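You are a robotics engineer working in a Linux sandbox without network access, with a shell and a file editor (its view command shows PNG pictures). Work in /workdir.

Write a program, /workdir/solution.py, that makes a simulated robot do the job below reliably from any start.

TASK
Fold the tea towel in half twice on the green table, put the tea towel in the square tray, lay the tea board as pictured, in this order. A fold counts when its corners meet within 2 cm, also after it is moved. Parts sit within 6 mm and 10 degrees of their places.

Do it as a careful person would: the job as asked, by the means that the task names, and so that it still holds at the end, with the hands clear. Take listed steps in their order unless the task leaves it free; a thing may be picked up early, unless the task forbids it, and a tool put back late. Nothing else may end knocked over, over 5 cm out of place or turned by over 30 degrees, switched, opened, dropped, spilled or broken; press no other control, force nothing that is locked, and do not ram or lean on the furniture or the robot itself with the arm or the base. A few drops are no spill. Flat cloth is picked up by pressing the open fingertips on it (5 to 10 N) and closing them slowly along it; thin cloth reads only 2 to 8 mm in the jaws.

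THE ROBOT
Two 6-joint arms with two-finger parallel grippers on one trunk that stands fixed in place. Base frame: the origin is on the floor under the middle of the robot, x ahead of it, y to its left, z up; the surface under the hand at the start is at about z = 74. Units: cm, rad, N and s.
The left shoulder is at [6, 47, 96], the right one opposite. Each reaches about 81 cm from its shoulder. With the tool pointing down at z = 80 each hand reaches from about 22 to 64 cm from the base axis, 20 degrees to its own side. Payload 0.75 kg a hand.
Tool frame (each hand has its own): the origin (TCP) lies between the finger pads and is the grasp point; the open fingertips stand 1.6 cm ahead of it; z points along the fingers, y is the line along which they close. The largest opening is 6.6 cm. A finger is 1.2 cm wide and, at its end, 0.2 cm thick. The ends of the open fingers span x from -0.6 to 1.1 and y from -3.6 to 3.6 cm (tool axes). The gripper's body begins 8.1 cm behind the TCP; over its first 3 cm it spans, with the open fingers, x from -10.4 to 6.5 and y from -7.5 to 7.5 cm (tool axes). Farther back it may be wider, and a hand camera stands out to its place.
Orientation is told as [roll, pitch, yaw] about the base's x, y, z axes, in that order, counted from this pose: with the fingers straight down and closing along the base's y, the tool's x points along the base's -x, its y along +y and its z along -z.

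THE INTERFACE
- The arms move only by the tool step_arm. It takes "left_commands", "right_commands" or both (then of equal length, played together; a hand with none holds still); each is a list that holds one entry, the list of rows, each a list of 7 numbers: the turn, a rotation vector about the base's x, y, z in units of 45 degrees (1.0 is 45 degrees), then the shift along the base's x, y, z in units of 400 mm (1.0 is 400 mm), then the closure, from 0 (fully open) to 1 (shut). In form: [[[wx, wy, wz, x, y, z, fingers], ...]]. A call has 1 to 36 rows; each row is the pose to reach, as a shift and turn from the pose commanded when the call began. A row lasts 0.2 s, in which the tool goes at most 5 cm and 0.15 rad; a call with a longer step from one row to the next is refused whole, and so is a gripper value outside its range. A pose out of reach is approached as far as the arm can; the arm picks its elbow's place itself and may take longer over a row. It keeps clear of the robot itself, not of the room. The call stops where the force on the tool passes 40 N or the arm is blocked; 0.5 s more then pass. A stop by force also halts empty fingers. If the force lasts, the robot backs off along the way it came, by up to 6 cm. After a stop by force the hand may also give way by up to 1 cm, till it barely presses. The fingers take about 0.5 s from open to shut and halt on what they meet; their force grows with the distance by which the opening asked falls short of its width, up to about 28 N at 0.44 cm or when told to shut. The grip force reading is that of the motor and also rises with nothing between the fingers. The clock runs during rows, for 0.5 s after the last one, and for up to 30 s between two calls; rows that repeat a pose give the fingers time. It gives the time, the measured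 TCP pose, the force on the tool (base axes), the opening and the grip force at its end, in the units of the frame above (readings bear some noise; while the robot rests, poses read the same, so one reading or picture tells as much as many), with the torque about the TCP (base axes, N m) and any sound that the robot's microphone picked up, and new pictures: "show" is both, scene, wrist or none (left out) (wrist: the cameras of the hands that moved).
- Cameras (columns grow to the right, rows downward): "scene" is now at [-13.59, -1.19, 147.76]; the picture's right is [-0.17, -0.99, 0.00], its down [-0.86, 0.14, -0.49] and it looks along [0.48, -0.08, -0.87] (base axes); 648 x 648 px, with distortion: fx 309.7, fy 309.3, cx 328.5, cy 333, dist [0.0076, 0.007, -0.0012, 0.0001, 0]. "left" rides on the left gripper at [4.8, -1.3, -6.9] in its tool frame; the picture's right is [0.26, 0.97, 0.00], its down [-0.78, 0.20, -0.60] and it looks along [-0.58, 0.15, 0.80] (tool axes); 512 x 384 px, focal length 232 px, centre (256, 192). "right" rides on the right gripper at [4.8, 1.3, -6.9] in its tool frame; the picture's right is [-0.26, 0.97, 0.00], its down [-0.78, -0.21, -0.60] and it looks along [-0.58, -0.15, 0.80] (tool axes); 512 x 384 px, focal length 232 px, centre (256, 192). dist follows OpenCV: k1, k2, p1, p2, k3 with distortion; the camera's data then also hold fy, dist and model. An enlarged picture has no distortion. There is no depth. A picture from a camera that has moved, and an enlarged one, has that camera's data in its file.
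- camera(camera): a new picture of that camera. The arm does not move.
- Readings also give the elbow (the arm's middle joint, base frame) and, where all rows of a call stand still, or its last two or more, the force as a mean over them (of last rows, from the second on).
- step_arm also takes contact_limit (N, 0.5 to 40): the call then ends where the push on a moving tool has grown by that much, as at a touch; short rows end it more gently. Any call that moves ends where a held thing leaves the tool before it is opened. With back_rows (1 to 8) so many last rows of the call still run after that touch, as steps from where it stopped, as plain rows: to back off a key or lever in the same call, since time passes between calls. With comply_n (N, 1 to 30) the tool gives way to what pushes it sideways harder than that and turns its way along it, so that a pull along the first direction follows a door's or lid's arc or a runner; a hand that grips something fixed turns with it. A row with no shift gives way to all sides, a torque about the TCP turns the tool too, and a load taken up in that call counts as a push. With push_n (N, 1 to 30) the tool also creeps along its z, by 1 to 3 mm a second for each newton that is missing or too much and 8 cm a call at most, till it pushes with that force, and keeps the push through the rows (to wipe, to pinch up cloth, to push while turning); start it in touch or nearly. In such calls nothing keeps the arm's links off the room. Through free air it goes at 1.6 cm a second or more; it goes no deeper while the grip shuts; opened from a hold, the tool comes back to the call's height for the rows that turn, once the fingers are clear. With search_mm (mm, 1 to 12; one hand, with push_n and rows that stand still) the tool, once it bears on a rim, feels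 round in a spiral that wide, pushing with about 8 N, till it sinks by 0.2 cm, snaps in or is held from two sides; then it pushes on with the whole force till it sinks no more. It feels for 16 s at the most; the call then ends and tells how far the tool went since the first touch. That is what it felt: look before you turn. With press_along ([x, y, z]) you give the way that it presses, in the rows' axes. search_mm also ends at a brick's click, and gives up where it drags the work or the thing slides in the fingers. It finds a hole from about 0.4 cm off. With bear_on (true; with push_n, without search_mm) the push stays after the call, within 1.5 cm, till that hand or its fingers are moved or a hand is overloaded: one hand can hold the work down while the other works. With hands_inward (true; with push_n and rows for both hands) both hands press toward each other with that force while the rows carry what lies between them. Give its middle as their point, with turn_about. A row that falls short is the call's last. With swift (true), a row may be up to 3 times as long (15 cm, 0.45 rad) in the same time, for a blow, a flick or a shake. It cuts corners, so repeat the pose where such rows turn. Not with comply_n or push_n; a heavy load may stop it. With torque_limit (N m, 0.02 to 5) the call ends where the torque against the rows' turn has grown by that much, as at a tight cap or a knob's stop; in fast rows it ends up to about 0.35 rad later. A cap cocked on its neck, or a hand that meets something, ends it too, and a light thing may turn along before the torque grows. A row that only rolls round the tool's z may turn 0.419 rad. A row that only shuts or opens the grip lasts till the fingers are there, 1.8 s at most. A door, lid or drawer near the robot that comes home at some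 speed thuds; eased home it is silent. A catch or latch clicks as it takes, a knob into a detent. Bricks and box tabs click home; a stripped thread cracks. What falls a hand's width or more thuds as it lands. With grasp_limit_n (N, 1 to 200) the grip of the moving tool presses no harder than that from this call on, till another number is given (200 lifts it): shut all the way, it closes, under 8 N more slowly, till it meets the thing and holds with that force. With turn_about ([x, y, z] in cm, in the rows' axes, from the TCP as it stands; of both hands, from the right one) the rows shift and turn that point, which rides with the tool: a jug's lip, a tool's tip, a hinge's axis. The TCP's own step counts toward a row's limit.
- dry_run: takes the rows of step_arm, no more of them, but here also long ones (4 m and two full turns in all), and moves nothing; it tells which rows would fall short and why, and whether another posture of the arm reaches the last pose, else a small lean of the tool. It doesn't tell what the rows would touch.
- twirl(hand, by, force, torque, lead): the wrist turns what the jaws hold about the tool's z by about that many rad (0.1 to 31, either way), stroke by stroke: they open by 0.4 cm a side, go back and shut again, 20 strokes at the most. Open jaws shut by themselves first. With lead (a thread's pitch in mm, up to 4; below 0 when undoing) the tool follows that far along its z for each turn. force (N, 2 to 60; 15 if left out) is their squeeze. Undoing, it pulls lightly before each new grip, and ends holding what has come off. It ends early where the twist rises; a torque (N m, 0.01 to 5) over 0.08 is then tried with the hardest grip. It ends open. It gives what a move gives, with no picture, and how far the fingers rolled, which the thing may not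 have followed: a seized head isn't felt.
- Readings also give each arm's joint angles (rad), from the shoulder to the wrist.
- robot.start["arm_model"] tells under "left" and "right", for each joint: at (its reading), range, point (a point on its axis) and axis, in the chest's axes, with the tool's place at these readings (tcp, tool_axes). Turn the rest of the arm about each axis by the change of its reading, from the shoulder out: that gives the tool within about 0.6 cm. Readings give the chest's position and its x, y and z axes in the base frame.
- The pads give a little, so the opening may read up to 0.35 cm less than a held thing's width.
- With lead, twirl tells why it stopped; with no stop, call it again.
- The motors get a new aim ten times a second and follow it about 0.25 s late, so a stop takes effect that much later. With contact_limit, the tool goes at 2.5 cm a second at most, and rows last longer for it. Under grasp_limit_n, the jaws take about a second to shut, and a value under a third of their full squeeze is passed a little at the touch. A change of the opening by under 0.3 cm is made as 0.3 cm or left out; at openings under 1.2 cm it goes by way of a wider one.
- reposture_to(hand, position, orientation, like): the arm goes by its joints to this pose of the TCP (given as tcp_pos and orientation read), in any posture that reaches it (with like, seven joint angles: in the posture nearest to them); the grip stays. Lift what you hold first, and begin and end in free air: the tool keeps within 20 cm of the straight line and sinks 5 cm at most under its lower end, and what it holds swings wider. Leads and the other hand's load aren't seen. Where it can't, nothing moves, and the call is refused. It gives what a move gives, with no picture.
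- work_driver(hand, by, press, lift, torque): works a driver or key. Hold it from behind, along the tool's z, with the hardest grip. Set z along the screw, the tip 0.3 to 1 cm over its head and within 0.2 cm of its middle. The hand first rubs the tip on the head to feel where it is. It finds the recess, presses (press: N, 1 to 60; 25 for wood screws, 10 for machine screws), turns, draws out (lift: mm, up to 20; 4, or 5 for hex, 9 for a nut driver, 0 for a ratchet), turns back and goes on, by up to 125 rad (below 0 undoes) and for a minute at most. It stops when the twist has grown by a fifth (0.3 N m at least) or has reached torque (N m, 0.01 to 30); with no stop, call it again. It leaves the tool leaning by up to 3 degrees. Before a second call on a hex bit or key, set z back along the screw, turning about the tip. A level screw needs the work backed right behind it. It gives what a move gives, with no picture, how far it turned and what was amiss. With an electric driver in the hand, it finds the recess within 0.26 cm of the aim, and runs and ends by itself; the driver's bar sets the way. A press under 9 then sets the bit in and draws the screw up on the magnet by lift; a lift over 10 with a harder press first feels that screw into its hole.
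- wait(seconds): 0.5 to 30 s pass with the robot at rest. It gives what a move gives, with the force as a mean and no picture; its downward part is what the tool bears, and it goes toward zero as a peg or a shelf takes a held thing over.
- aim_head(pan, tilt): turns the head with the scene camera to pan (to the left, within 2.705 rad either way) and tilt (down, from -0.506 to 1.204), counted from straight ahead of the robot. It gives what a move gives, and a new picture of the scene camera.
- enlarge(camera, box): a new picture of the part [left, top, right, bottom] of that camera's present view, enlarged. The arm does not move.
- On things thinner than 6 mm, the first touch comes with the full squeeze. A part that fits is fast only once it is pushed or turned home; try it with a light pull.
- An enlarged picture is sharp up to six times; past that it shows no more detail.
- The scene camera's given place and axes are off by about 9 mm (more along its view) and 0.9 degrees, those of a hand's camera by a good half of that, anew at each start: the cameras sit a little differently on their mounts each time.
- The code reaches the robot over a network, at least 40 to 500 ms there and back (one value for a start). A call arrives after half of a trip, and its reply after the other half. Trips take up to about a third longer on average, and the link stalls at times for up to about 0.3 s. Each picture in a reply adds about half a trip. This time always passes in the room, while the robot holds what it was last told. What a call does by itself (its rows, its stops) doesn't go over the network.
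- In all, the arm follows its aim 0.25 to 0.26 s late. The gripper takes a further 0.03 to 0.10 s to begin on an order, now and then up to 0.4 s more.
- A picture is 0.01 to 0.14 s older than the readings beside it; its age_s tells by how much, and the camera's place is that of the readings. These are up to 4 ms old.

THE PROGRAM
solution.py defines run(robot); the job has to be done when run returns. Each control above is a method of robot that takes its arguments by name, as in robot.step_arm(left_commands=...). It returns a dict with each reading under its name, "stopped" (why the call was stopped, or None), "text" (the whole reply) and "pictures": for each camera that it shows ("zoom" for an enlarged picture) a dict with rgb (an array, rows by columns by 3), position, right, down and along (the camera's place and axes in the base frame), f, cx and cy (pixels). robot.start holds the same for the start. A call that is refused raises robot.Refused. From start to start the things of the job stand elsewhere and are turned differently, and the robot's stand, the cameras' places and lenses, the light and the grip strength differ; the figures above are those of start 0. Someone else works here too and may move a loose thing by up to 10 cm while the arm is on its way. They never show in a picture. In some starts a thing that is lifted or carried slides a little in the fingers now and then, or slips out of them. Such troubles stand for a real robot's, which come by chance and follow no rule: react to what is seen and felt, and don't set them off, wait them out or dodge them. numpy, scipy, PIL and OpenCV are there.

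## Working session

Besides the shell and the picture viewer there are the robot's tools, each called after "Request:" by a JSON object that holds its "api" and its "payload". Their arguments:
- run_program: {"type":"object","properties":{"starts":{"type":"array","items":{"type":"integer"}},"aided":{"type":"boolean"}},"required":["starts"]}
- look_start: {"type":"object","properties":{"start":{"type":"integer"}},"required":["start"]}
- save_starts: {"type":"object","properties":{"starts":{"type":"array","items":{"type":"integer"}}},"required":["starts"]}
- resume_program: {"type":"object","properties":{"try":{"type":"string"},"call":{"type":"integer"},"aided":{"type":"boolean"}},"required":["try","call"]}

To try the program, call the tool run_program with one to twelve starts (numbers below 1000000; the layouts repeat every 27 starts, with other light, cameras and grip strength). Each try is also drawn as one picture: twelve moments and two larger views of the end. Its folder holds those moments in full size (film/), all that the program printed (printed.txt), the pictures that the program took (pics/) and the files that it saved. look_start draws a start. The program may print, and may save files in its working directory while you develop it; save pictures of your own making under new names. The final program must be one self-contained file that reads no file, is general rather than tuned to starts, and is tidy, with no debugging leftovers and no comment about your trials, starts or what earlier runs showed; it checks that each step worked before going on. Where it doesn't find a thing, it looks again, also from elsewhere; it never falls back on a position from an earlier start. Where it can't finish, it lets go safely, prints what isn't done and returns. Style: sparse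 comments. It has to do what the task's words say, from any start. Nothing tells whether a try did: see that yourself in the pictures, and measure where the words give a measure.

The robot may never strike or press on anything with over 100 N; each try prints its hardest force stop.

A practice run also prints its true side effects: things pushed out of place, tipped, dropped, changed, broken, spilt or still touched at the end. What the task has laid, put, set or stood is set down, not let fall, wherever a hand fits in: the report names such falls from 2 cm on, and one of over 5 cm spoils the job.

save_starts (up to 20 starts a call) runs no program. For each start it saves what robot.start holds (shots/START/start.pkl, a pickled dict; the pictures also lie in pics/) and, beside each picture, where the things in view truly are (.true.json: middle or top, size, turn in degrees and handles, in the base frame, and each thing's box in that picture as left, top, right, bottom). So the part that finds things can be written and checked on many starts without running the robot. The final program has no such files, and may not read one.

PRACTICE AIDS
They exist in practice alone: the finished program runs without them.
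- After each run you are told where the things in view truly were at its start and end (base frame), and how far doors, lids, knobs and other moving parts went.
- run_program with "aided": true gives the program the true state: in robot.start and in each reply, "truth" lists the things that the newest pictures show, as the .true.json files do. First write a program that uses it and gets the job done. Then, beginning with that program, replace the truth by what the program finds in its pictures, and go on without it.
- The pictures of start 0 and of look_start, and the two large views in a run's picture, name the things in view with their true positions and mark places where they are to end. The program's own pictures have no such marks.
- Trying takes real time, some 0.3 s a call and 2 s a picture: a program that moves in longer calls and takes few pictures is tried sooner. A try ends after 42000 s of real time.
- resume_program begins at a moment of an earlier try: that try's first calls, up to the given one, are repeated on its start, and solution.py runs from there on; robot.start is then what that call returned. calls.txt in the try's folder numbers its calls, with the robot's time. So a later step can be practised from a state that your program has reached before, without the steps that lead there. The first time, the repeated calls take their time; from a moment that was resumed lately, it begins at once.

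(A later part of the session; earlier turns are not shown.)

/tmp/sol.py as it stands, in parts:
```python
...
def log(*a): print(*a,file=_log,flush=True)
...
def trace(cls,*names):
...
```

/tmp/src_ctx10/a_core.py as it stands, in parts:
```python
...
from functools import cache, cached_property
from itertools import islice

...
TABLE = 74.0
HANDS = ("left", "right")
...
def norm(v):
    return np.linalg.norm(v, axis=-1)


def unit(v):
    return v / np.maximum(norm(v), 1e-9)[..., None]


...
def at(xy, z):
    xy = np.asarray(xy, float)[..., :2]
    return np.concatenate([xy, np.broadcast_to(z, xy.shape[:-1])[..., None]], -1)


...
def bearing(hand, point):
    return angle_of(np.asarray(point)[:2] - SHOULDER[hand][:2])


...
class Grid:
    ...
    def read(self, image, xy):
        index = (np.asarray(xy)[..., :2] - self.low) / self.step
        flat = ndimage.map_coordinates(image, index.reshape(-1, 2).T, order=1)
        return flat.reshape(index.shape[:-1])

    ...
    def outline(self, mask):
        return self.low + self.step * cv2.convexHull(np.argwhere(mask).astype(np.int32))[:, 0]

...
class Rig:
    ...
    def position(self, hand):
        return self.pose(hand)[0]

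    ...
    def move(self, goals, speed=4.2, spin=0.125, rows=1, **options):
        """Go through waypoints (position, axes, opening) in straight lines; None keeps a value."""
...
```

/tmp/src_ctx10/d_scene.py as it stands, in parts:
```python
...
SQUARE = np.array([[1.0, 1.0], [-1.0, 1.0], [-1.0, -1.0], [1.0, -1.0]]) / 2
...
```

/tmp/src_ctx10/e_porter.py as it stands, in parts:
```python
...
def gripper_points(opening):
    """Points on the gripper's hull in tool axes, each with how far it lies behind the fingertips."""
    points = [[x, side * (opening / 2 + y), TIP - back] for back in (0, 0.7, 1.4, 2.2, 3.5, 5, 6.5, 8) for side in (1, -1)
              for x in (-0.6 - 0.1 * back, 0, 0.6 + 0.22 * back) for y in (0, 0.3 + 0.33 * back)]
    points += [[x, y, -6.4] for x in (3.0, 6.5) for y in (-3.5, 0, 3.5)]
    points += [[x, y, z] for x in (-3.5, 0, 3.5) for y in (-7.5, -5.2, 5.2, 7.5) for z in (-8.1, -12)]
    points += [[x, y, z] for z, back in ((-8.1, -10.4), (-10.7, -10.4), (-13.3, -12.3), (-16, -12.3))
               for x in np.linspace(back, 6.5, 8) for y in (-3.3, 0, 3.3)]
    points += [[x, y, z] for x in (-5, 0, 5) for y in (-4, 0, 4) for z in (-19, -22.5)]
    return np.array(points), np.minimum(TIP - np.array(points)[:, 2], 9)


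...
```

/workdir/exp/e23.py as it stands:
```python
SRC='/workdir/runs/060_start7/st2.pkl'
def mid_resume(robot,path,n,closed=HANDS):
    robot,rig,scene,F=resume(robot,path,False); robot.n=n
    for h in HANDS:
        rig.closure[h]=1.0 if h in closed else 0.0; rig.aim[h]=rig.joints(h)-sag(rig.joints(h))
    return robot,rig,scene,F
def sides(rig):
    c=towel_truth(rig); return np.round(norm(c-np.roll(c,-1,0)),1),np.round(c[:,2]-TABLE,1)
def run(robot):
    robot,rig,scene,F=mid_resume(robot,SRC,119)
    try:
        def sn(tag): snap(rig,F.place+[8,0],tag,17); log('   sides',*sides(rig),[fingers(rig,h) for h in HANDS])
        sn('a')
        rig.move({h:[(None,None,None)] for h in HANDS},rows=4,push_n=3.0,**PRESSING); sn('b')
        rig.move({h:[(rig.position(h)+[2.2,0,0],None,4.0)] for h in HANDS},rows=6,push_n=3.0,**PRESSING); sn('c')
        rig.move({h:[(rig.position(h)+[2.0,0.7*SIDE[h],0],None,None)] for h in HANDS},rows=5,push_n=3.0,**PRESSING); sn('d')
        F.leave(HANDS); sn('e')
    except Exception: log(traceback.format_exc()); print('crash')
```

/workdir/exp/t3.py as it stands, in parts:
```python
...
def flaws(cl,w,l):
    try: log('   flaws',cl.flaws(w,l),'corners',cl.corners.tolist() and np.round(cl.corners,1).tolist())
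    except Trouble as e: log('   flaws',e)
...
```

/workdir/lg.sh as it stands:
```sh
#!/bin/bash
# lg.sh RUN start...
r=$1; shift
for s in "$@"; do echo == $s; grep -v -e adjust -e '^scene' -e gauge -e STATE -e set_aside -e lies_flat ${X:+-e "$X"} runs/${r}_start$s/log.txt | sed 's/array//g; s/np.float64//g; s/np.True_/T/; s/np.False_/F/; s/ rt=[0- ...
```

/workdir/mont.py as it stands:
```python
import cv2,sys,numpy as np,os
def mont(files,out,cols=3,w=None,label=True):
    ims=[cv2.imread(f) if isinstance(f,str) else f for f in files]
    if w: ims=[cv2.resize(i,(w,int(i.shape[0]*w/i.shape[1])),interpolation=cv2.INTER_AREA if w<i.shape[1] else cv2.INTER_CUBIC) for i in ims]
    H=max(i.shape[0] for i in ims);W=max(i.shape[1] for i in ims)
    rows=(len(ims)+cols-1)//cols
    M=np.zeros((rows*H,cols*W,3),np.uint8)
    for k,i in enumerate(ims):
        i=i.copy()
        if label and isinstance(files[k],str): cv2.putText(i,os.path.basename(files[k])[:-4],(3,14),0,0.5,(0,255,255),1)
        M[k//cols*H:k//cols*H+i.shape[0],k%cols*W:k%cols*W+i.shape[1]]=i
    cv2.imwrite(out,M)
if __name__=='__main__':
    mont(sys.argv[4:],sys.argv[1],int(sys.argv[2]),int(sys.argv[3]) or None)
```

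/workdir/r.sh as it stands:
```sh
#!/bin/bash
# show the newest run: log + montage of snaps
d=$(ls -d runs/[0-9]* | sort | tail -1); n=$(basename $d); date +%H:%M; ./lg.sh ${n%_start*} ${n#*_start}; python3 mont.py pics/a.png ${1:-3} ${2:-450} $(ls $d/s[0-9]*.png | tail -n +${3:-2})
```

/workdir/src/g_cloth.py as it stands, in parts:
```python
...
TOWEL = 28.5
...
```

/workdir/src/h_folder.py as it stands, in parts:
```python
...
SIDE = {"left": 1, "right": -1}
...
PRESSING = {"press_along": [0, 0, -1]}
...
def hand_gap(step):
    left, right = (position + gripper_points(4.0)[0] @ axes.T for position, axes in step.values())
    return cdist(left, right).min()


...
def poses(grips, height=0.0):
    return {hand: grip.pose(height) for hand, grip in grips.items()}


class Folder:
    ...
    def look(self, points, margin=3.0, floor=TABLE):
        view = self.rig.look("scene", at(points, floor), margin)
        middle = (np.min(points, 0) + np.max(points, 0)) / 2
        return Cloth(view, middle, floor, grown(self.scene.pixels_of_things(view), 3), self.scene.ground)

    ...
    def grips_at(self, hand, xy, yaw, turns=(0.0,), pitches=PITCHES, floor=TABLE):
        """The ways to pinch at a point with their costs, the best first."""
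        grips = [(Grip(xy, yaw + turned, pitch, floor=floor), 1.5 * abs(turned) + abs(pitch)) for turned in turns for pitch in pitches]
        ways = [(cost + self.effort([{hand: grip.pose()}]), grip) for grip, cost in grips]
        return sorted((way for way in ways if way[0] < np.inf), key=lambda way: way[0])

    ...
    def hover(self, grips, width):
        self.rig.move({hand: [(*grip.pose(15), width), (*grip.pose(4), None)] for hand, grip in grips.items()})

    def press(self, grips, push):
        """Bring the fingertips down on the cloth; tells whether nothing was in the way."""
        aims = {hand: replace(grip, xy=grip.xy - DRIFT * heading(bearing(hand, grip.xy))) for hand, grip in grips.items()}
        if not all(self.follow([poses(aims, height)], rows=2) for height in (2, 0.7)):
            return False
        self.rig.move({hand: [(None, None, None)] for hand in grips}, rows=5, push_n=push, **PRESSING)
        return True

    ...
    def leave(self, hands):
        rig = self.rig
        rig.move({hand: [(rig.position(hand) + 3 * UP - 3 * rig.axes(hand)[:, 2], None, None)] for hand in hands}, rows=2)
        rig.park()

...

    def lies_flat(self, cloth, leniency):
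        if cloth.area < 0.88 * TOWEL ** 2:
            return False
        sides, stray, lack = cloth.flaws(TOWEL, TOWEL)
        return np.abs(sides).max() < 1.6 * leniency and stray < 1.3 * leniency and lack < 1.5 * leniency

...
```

View /workdir/pics/a.png

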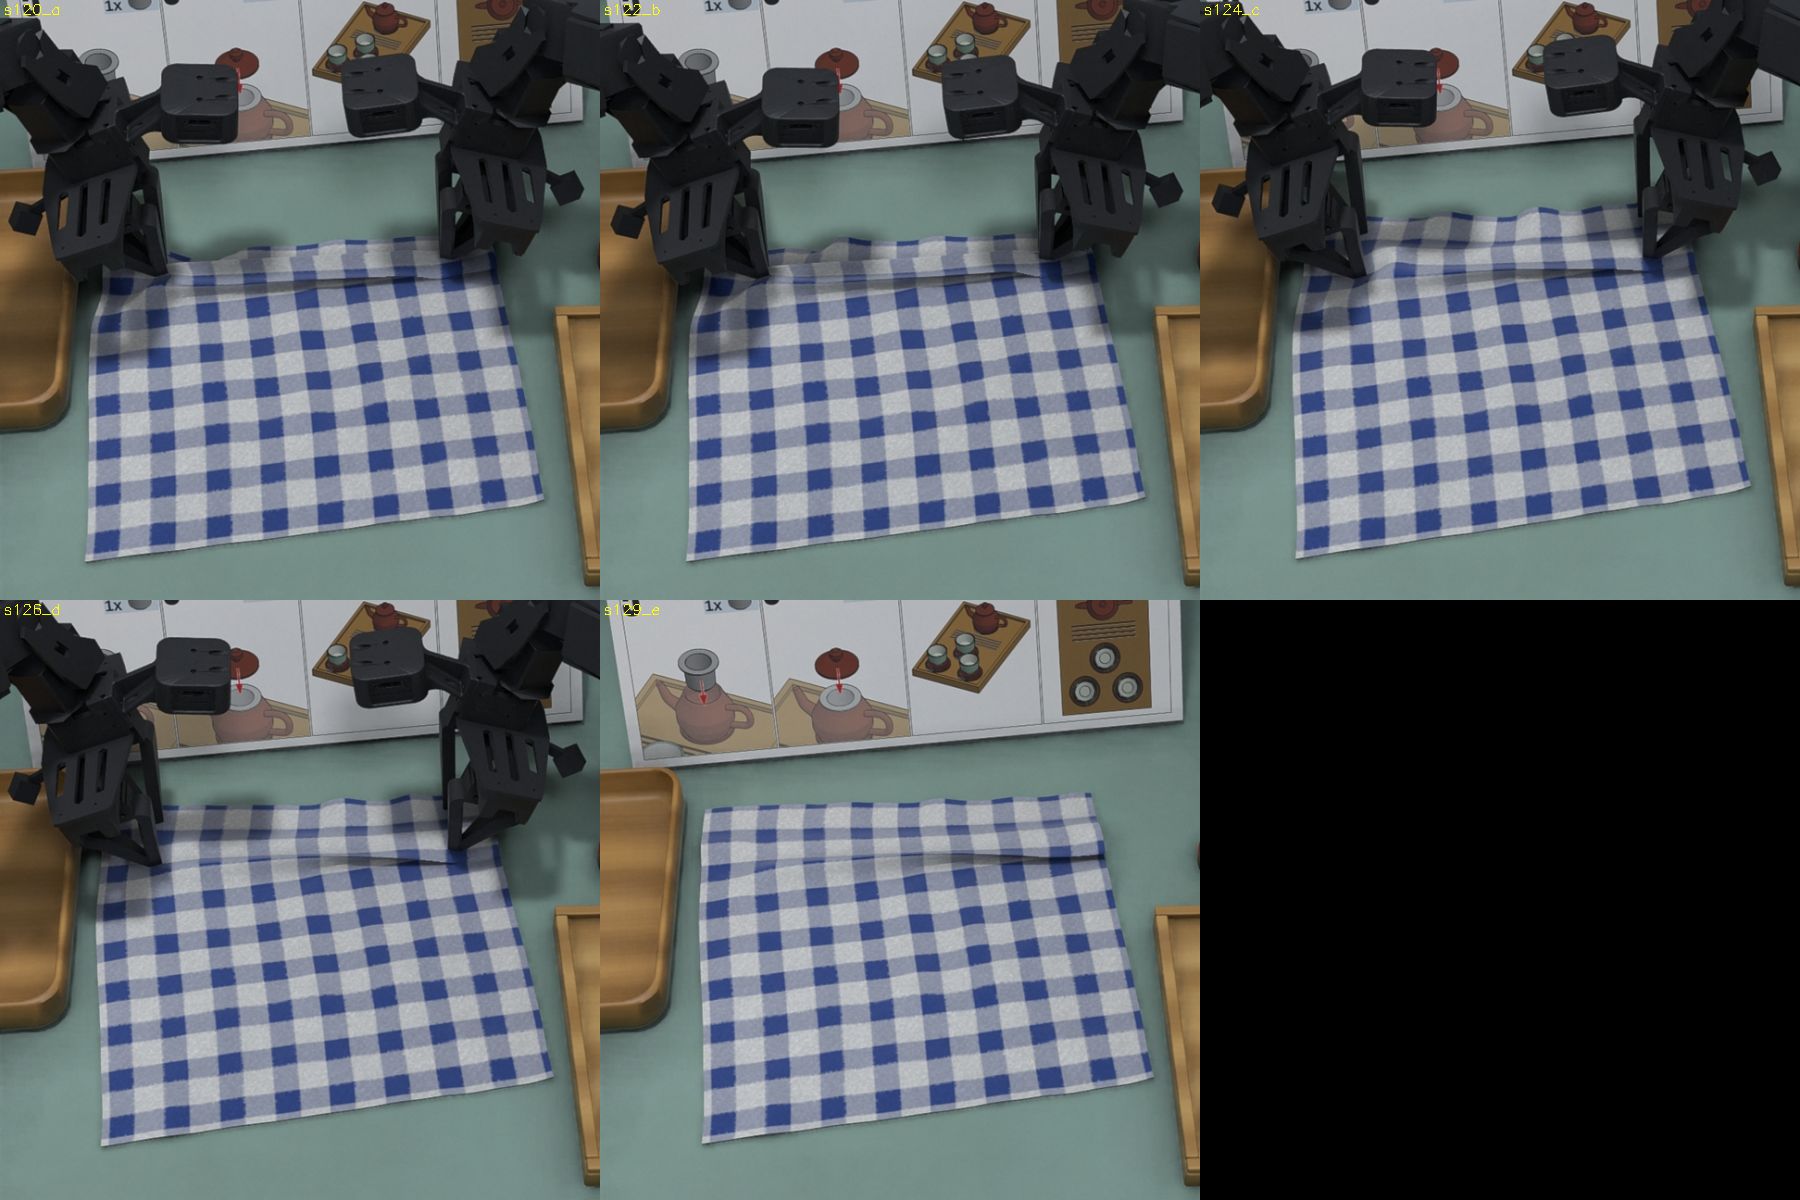

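```bash
cd /workdir; python3 - <<'E'
p='src/e_porter.py'; s=open(p).read()
s=s.replace("for x in (3.0, 6.5) for y in (-3.5, 0, 3.5)]","for x in (3.0, 6.5) for y in (-2.5, 0, 2.5)]"); open(p,'w').write(s)
p='src/a_core.py'; s=open(p).read()
s=s.replace("from itertools import islice","from itertools import islice, permutations"); open(p,'w').write(s)
p='src/h_folder.py'; s=open(p).read()
s=s.replace('''    def lies_flat(self''','''    def touches(self, hand, xy, floor=TABLE):
        """The ways to press a fingertip on a point with their costs, the best first."""
        return self.grips_at(hand, xy, bearing(hand, xy), (0.0, -0.4, 0.4, -0.8, 0.8), floor=floor)

    def pull_apart(self, grips, way):
        """Press on two points of the cloth and draw each outward by some way."""
        outward = unit(grips["left"].xy - grips["right"].xy)
        self.hover(grips, 0.8)
        if self.press(grips, 3.0):
            self.rig.move({hand: [(self.rig.position(hand) + at(side * way * outward, 0.0), None, None)] for hand, side in SIDE.items()},
                          speed=0.5, push_n=3.0, **PRESSING)
        self.leave(HANDS)

    def smooth(self, cloth):
        """Pull the two corners apart that lie too near to each other; tells whether there are such."""
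        tips = cloth.outline[np.argmin(cdist(cloth.corners, cloth.outline), 1)]
        points = tips + 2.2 * unit(cloth.middle - tips)
        touches = {hand: [self.touches(hand, point)[:4] for point in points] for hand in HANDS}
        plans = []
        for first, second in permutations(range(4), 2):
            slack = TOWEL * (1 if (first - second) % 2 else np.sqrt(2)) - norm(tips[first] - tips[second])
            for a, left in touches["left"][first] if slack > 0.9 else ():
                for b, right in touches["right"][second]:
                    grips = {"left": left, "right": right}
                    if hand_gap(poses(grips)) > 4 and (left.xy - right.xy) @ [-0.5, 1] > 0:
                        plans.append((0.3 * (a + b) - slack, grips, slack))
        if plans:
            _, grips, slack = min(plans, key=lambda plan: plan[0])
            self.pull_apart(grips, slack / 2 + 1.2)
        return bool(plans)

    def lies_flat(self''')
open(p,'w').write(s)
E
cat > exp/e24.py <<'E'
def run(robot):
    robot,rig,scene,F=mid_resume(robot,SRC,119); trace(Folder,'pull_apart')
    try:
        rig.move({h:[(None,None,None)] for h in HANDS},rows=4,push_n=3.0,**PRESSING)
        rig.move({h:[(rig.position(h)+[1.0,0,0],None,4.0)] for h in HANDS},rows=6,push_n=3.0,**PRESSING)
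        F.leave(HANDS)
        for k in range(4):
            cl=F.look(F.place+[2,0]+SQUARE*32); log('   sides',*sides(rig)); flaws(cl,TOWEL,TOWEL)
            if k==3 or not F.smooth(cl): break
    except Exception: log(traceback.format_exc()); print('crash')
E
./build.sh exp/t3.py exp/e23.py exp/e24.py
```

```text
(no output)
```

Request:
{"api": "resume_program", "payload": {"try": "060_start7", "call": 119, "aided": true}}

```text
start 7: the program ran to its end; ended at 229 s after 29 calls; force stops 0; side effects: none; picture: runs/062_start7/film.png
truly, at the start (base frame, cm): tea towel middle [46.6, -6.8, 75.8], its own corners [[40.7, 0.4, 74.1], [41.5, -9.3, 74.1], [55.8, -15.5, 74.1], [55.4, 3.5, 74.1]], 34% lying open; green table top [53.8, 20.0, 74.0], turned 90.0 degrees; basket top [52.6, 26.5, 74.5], turned -90.0 degrees; bamboo tea board middle [37.1, -31.2, 75.1], turned -3.0 degrees; cup stand middle [27.8, 21.9, 74.6], turned 163.0 degrees; celadon cup middle [32.1, 34.9, 76.0], turned -74.0 degrees; cup stand middle [33.3, -6.7, 74.6], turned -144.0 degrees; celadon cup middle [54.4, 7.4, 76.0], turned 84.0 degrees; cup stand middle [25.6, 3.5, 74.6], turned 75.0 degrees; celadon cup middle [36.4, 8.7, 76.0], turned 90.0 degrees; small clay pot middle [74.1, -36.3, 76.8], turned -171.0 degrees; steel infuser middle [59.9, -40.0, 75.8], turned -9.0 degrees; clay lid middle [63.9, -26.7, 75.5], turned 17.0 degrees; square tray middle [52.6, 26.5, 75.5], turned -90.0 degrees; thumb nut middle [30.8, 43.0, 74.5], turned -90.0 degrees
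truly, at the end (base frame, cm): tea towel middle [46.6, -0.2, 74.2], its own corners [[32.1, 14.3, 74.2], [32.5, -14.1, 74.2], [61.0, -14.8, 74.1], [60.5, 13.8, 74.1]], 95% lying open; green table top [53.8, 20.0, 74.0], turned 90.0 degrees; basket top [52.6, 26.5, 74.5], turned -90.0 degrees; bamboo tea board middle [37.1, -31.2, 75.1], turned -3.0 degrees; cup stand middle [27.8, 21.9, 74.6], turned 163.0 degrees; celadon cup middle [32.1, 34.9, 76.0], turned -74.0 degrees; cup stand middle [52.5, -32.1, 74.6], turned 177.0 degrees; celadon cup middle [27.5, 29.2, 76.0], turned 145.0 degrees; cup stand middle [53.1, -23.6, 74.6], turned 36.0 degrees; celadon cup middle [36.8, 23.1, 76.0], turned 101.0 degrees; small clay pot middle [74.1, -36.3, 76.8], turned -171.0 degrees; steel infuser middle [59.9, -40.0, 75.8], turned -9.0 degrees; clay lid middle [63.9, -26.7, 75.5], turned 17.0 degrees; thumb nut middle [30.8, 43.0, 74.5], turned -90.0 degrees; thumb nut middle [30.8, 48.0, 74.5], turned -90.0 degrees; thumb nut middle [25.8, 43.0, 74.5], turned -90.0 degrees
```

```bash
cd /workdir; W=300 ./r.sh 4 450 1
```

```text
11:10
== 7
#124 t=186.9 SNAP [[32.3, 13.7, 0.2], [34.4, -14.4, 0.2], [59.2, -14.0, 0.1], [59.8, 14.3, 0.1]] top 75.5
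 sides [28.2 24.8 28.3 27.5] [0.2 0.2 0.1 0.1]
 flaws (([-0.29, -3.84, 0.61, -0.81]), (0.77580211510778), (0.9316945213260595)) corners [[32.2, 13.5], [34.2, -14.6], [58.8, -13.9], [59.8, 15.2]]
#124-131 t=202.0 pull_apart {'left': Grip(xy=([ 35.74, -12.55]), yaw=(-1. 3.21 -> None
#132 t=202.0 SNAP [[31.5, 14.0, 0.2], [32.5, -14.3, 0.2], [60.5, -14.2, 0.1], [59.6, 14.2, 0.1]] top 74.6
 sides [28.3 28. 28.4 28.1] [0.2 0.2 0.1 0.1]
 flaws (([-0.64, 0.08, 0.03, -0.19]), (0.579123814007225), (0.7138772681198997)) corners [[31.3, 13.7], [31.7, -14.2], [60.3, -14.2], [59.6, 14.3]]
#132-139 t=215.2 pull_apart {'left': Grip(xy=([57.87, 12.52]), yaw=(0.213 1.87 -> None
#140 t=215.2 SNAP [[32.6, 14.1, 0.2], [32.4, -14.2, 0.2], [60.2, -13.4, 0.1], [60.7, 15.0, 0.1]] top 74.7
 sides [28.3 27.8 28.4 28.1] [0.2 0.2 0.1 0.1]
 flaws (([-0.83, -1.21, -0.05, -0.16]), (0.38693285809992917), (0.4716285265539766)) corners [[32.5, 13.7], [32.7, -14.0], [59.9, -13.2], [60.8, 15.3]]
#140-147 t=229.4 pull_apart {'left': Grip(xy=([34.1, 12.2]), yaw=(-0.8915 2.07 -> None
#148 t=229.4 SNAP [[32.5, 14.3, 0.2], [32.9, -14.1, 0.2], [61.4, -14.8, 0.1], [60.9, 13.8, 0.1]] top 75.0
 sides [28.4 28.5 28.6 28.4] [0.2 0.2 0.1 0.1]
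 flaws (([-0.78, -0.39, -0.01, -0.43]), (0.34892038036730083), (0.29704251843509005)) corners [[32.7, 13.9], [33.1, -13.9], [61.2, -14.5], [60.7, 14.0]]
```

View /workdir/pics/a.png

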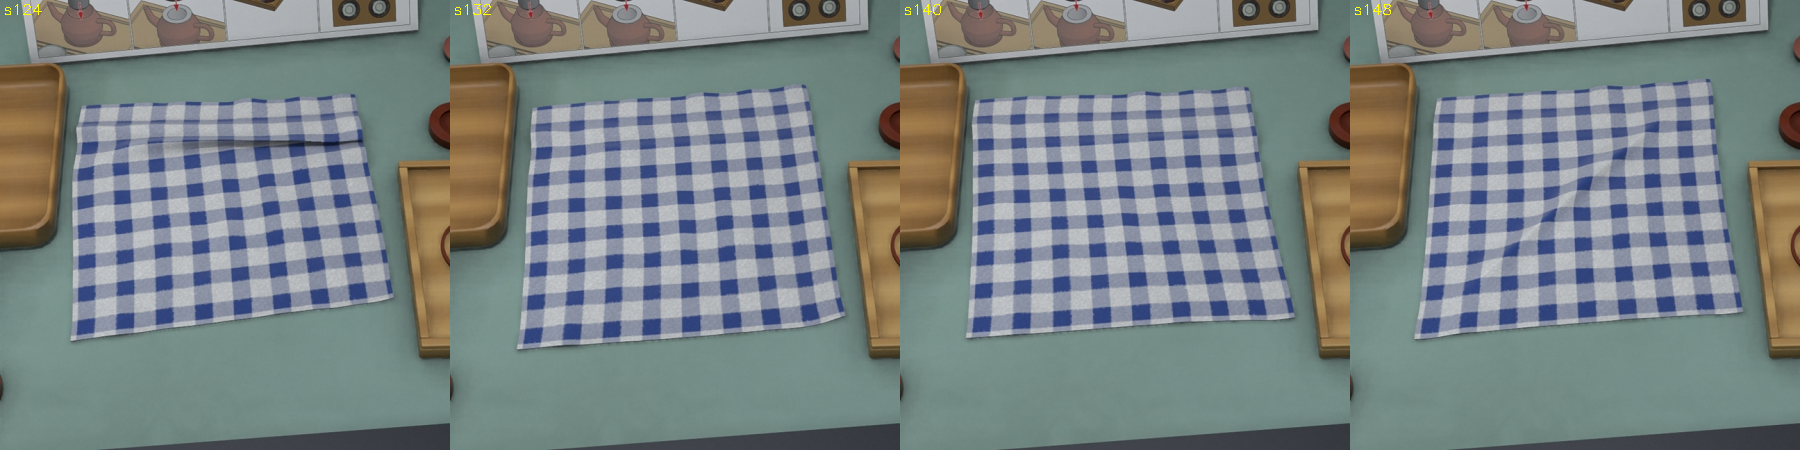

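```bash
cd /workdir; for r in 04[6-9] 05[0-6]; do for d in runs/${r}_start14; do echo $d; grep "pinch" $d/log.txt | sed 's/array//g; s/np.float64//g' | cut -c1-150; cat $d/printed.txt | head -3; done; done; python3 mont.py pics/a.png 3 600 runs/060_start14/s138.png runs/060_start14/s162.png runs/060_start9/s158.png runs/060_start9/s182.png runs/060_start9/s197_w.png runs/060_start9/s208_w.png
```

```text
runs/046_start14
#172 t=326.1 pinch True [('right', ([40.81, -3.99]), 90, 34, 'tip-aim', ([0.53, 0.45, 0.45]), 0.61)]
[0.2, 2.0, 3.0, 3.2, 3.9, 4.0]
runs/047_start14
#172 t=320.7 pinch True [('right', ([40.81, -3.99]), 90, 34, 'tip-aim', ([0.6 , 0.46, 0.46]), 0.34)]
[0.6, 0.7, 0.8, 1.3, 1.7, 1.9]
runs/048_start14
#172 t=326.4 pinch True [('right', ([40.81, -4.89]), 90, 32, 'tip-aim', ([0.59, 0.54, 0.42]), 0.56)]
[0.4, 0.5, 0.6, 1.5, 1.7, 1.7]
runs/049_start14
#172 t=326.4 pinch True [('right', ([40.96, -4.39]), 90, 32, 'tip-aim', ([0.37, 0.04, 0.42]), 0.56)]
#179 t=342.5 pinch True [('left', ([40.94,  4.11]), -90, 43, 'tip-aim', ([-0.02, -0.26,  0.46]), 0.61)]
[0.2, 0.4, 0.6, 2.4, 2.4, 2.5]
tray [2.4, 8.5, 13.4, 14.8, 17.9, 19.9]
runs/050_start14
#172 t=321.8 pinch True [('right', ([40.96, -4.39]), 90, 32, 'tip-aim', ([0.34, 0.1 , 0.44]), 0.34)]
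#179 t=334.1 pinch True [('left', ([40.94,  4.11]), -90, 43, 'tip-aim', ([ 0.06, -0.07,  0.45]), 0.43)]
[0.3, 0.6, 0.8, 2.5, 3.1, 3.1]
tray [0.7, 1.6, 1.6, 4.2, 4.5, 5.7]
runs/051_start14
#172 t=325.4 pinch True [('right', ([40.96, -4.39]), 90, 32, 'tip-aim', ([0.35, 0.01, 0.43]), 0.56)]
#178 t=341.1 pinch True [('left', ([40.94,  4.11]), -90, 43, 'tip-aim', ([ 0.19, -0.4 ,  0.46]), 0.83)]
[1.3, 1.4, 1.4, 1.6, 2.2, 2.3]
runs/052_start14
#172 t=325.8 pinch True [('right', ([40.96, -4.39]), 90, 32, 'tip-aim', ([0.29, 0.06, 0.42]), 0.52)]
[0.6, 0.8, 0.9, 2.4, 2.8, 3.2]
tray [1.0, 1.3, 1.4, 1.8, 2.7, 2.8]
runs/053_start14
#172 t=326.0 pinch True [('right', ([40.96, -4.39]), 90, 32, 'tip-aim', ([0.36, 0.04, 0.43]), 0.58)]
#180 t=339.9 pinch True [('left', ([40.94,  4.21]), -90, 41, 'tip-aim', ([ 0.  , -0.14,  0.47]), 0.92)]
[0.8, 0.9, 1.8, 2.5, 2.5, 3.2]
crash
runs/054_start14
#172 t=325.7 pinch True [('right', ([40.96, -4.39]), 90, 32, 'tip-aim', ([ 0.31, -0.01,  0.43]), 0.56)]
#179 t=343.9 pinch True [('left', ([40.94,  4.21]), -90, 41, 'tip-aim', ([ 0.34, -0.18,  0.43]), 0.74)]
#197 t=377.6 pinch True [('left', ([43.28, -1.34]), -95, 22, 'tip-aim', ([-0.14, -0.1 ,  0.33]), 0.76)]
[0.6, 0.8, 0.9, 1.0, 1.2, 1.3]
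tray [0.5, 0.8, 1.0, 2.2, 2.6, 3.1]
runs/055_start14
#172 t=326.1 pinch True [('right', ([40.96, -4.39]), 90, 32, 'tip-aim', ([0.35, 0.1 , 0.43]), 0.52)]
#179 t=343.5 pinch True [('left', ([40.94,  4.21]), -90, 41, 'tip-aim', ([ 0.03, -0.14,  0.43]), 0.79)]
#197 t=372.1 pinch True [('left', ([43.42, -1.24]), -97, 22, 'tip-aim', ([-0.02, -0.13,  0.34]), 0.31)]
[0.9, 1.0, 1.2, 1.5, 1.8, 1.9]
tray [0.3, 0.6, 0.7, 2.3, 2.3, 2.4]
runs/056_start14
#172 t=326.1 pinch True [('right', ([40.96, -4.39]), 90, 32, 'tip-aim', ([0.39, 0.07, 0.45]), 0.34)]
#180 t=338.8 pinch True [('left', ([40.94,  4.21]), -90, 41, 'tip-aim', ([ 0.02, -0.17,  0.44]), 0.5)]
#207 t=380.9 pinch True [('left', ([43.69, -1.03]), -94, 22, 'tip-aim', ([ 0.42, -0.3 ,  0.46]), 0.29)]
[0.8, 1.1, 1.1, 1.6, 1.8, 1.8]
fixed [0.9, 1.1, 1.3, 1.6, 1.8, 2.0]
tray [0.6, 0.6, 0.7, 2.1, 2.5, 2.6]
```

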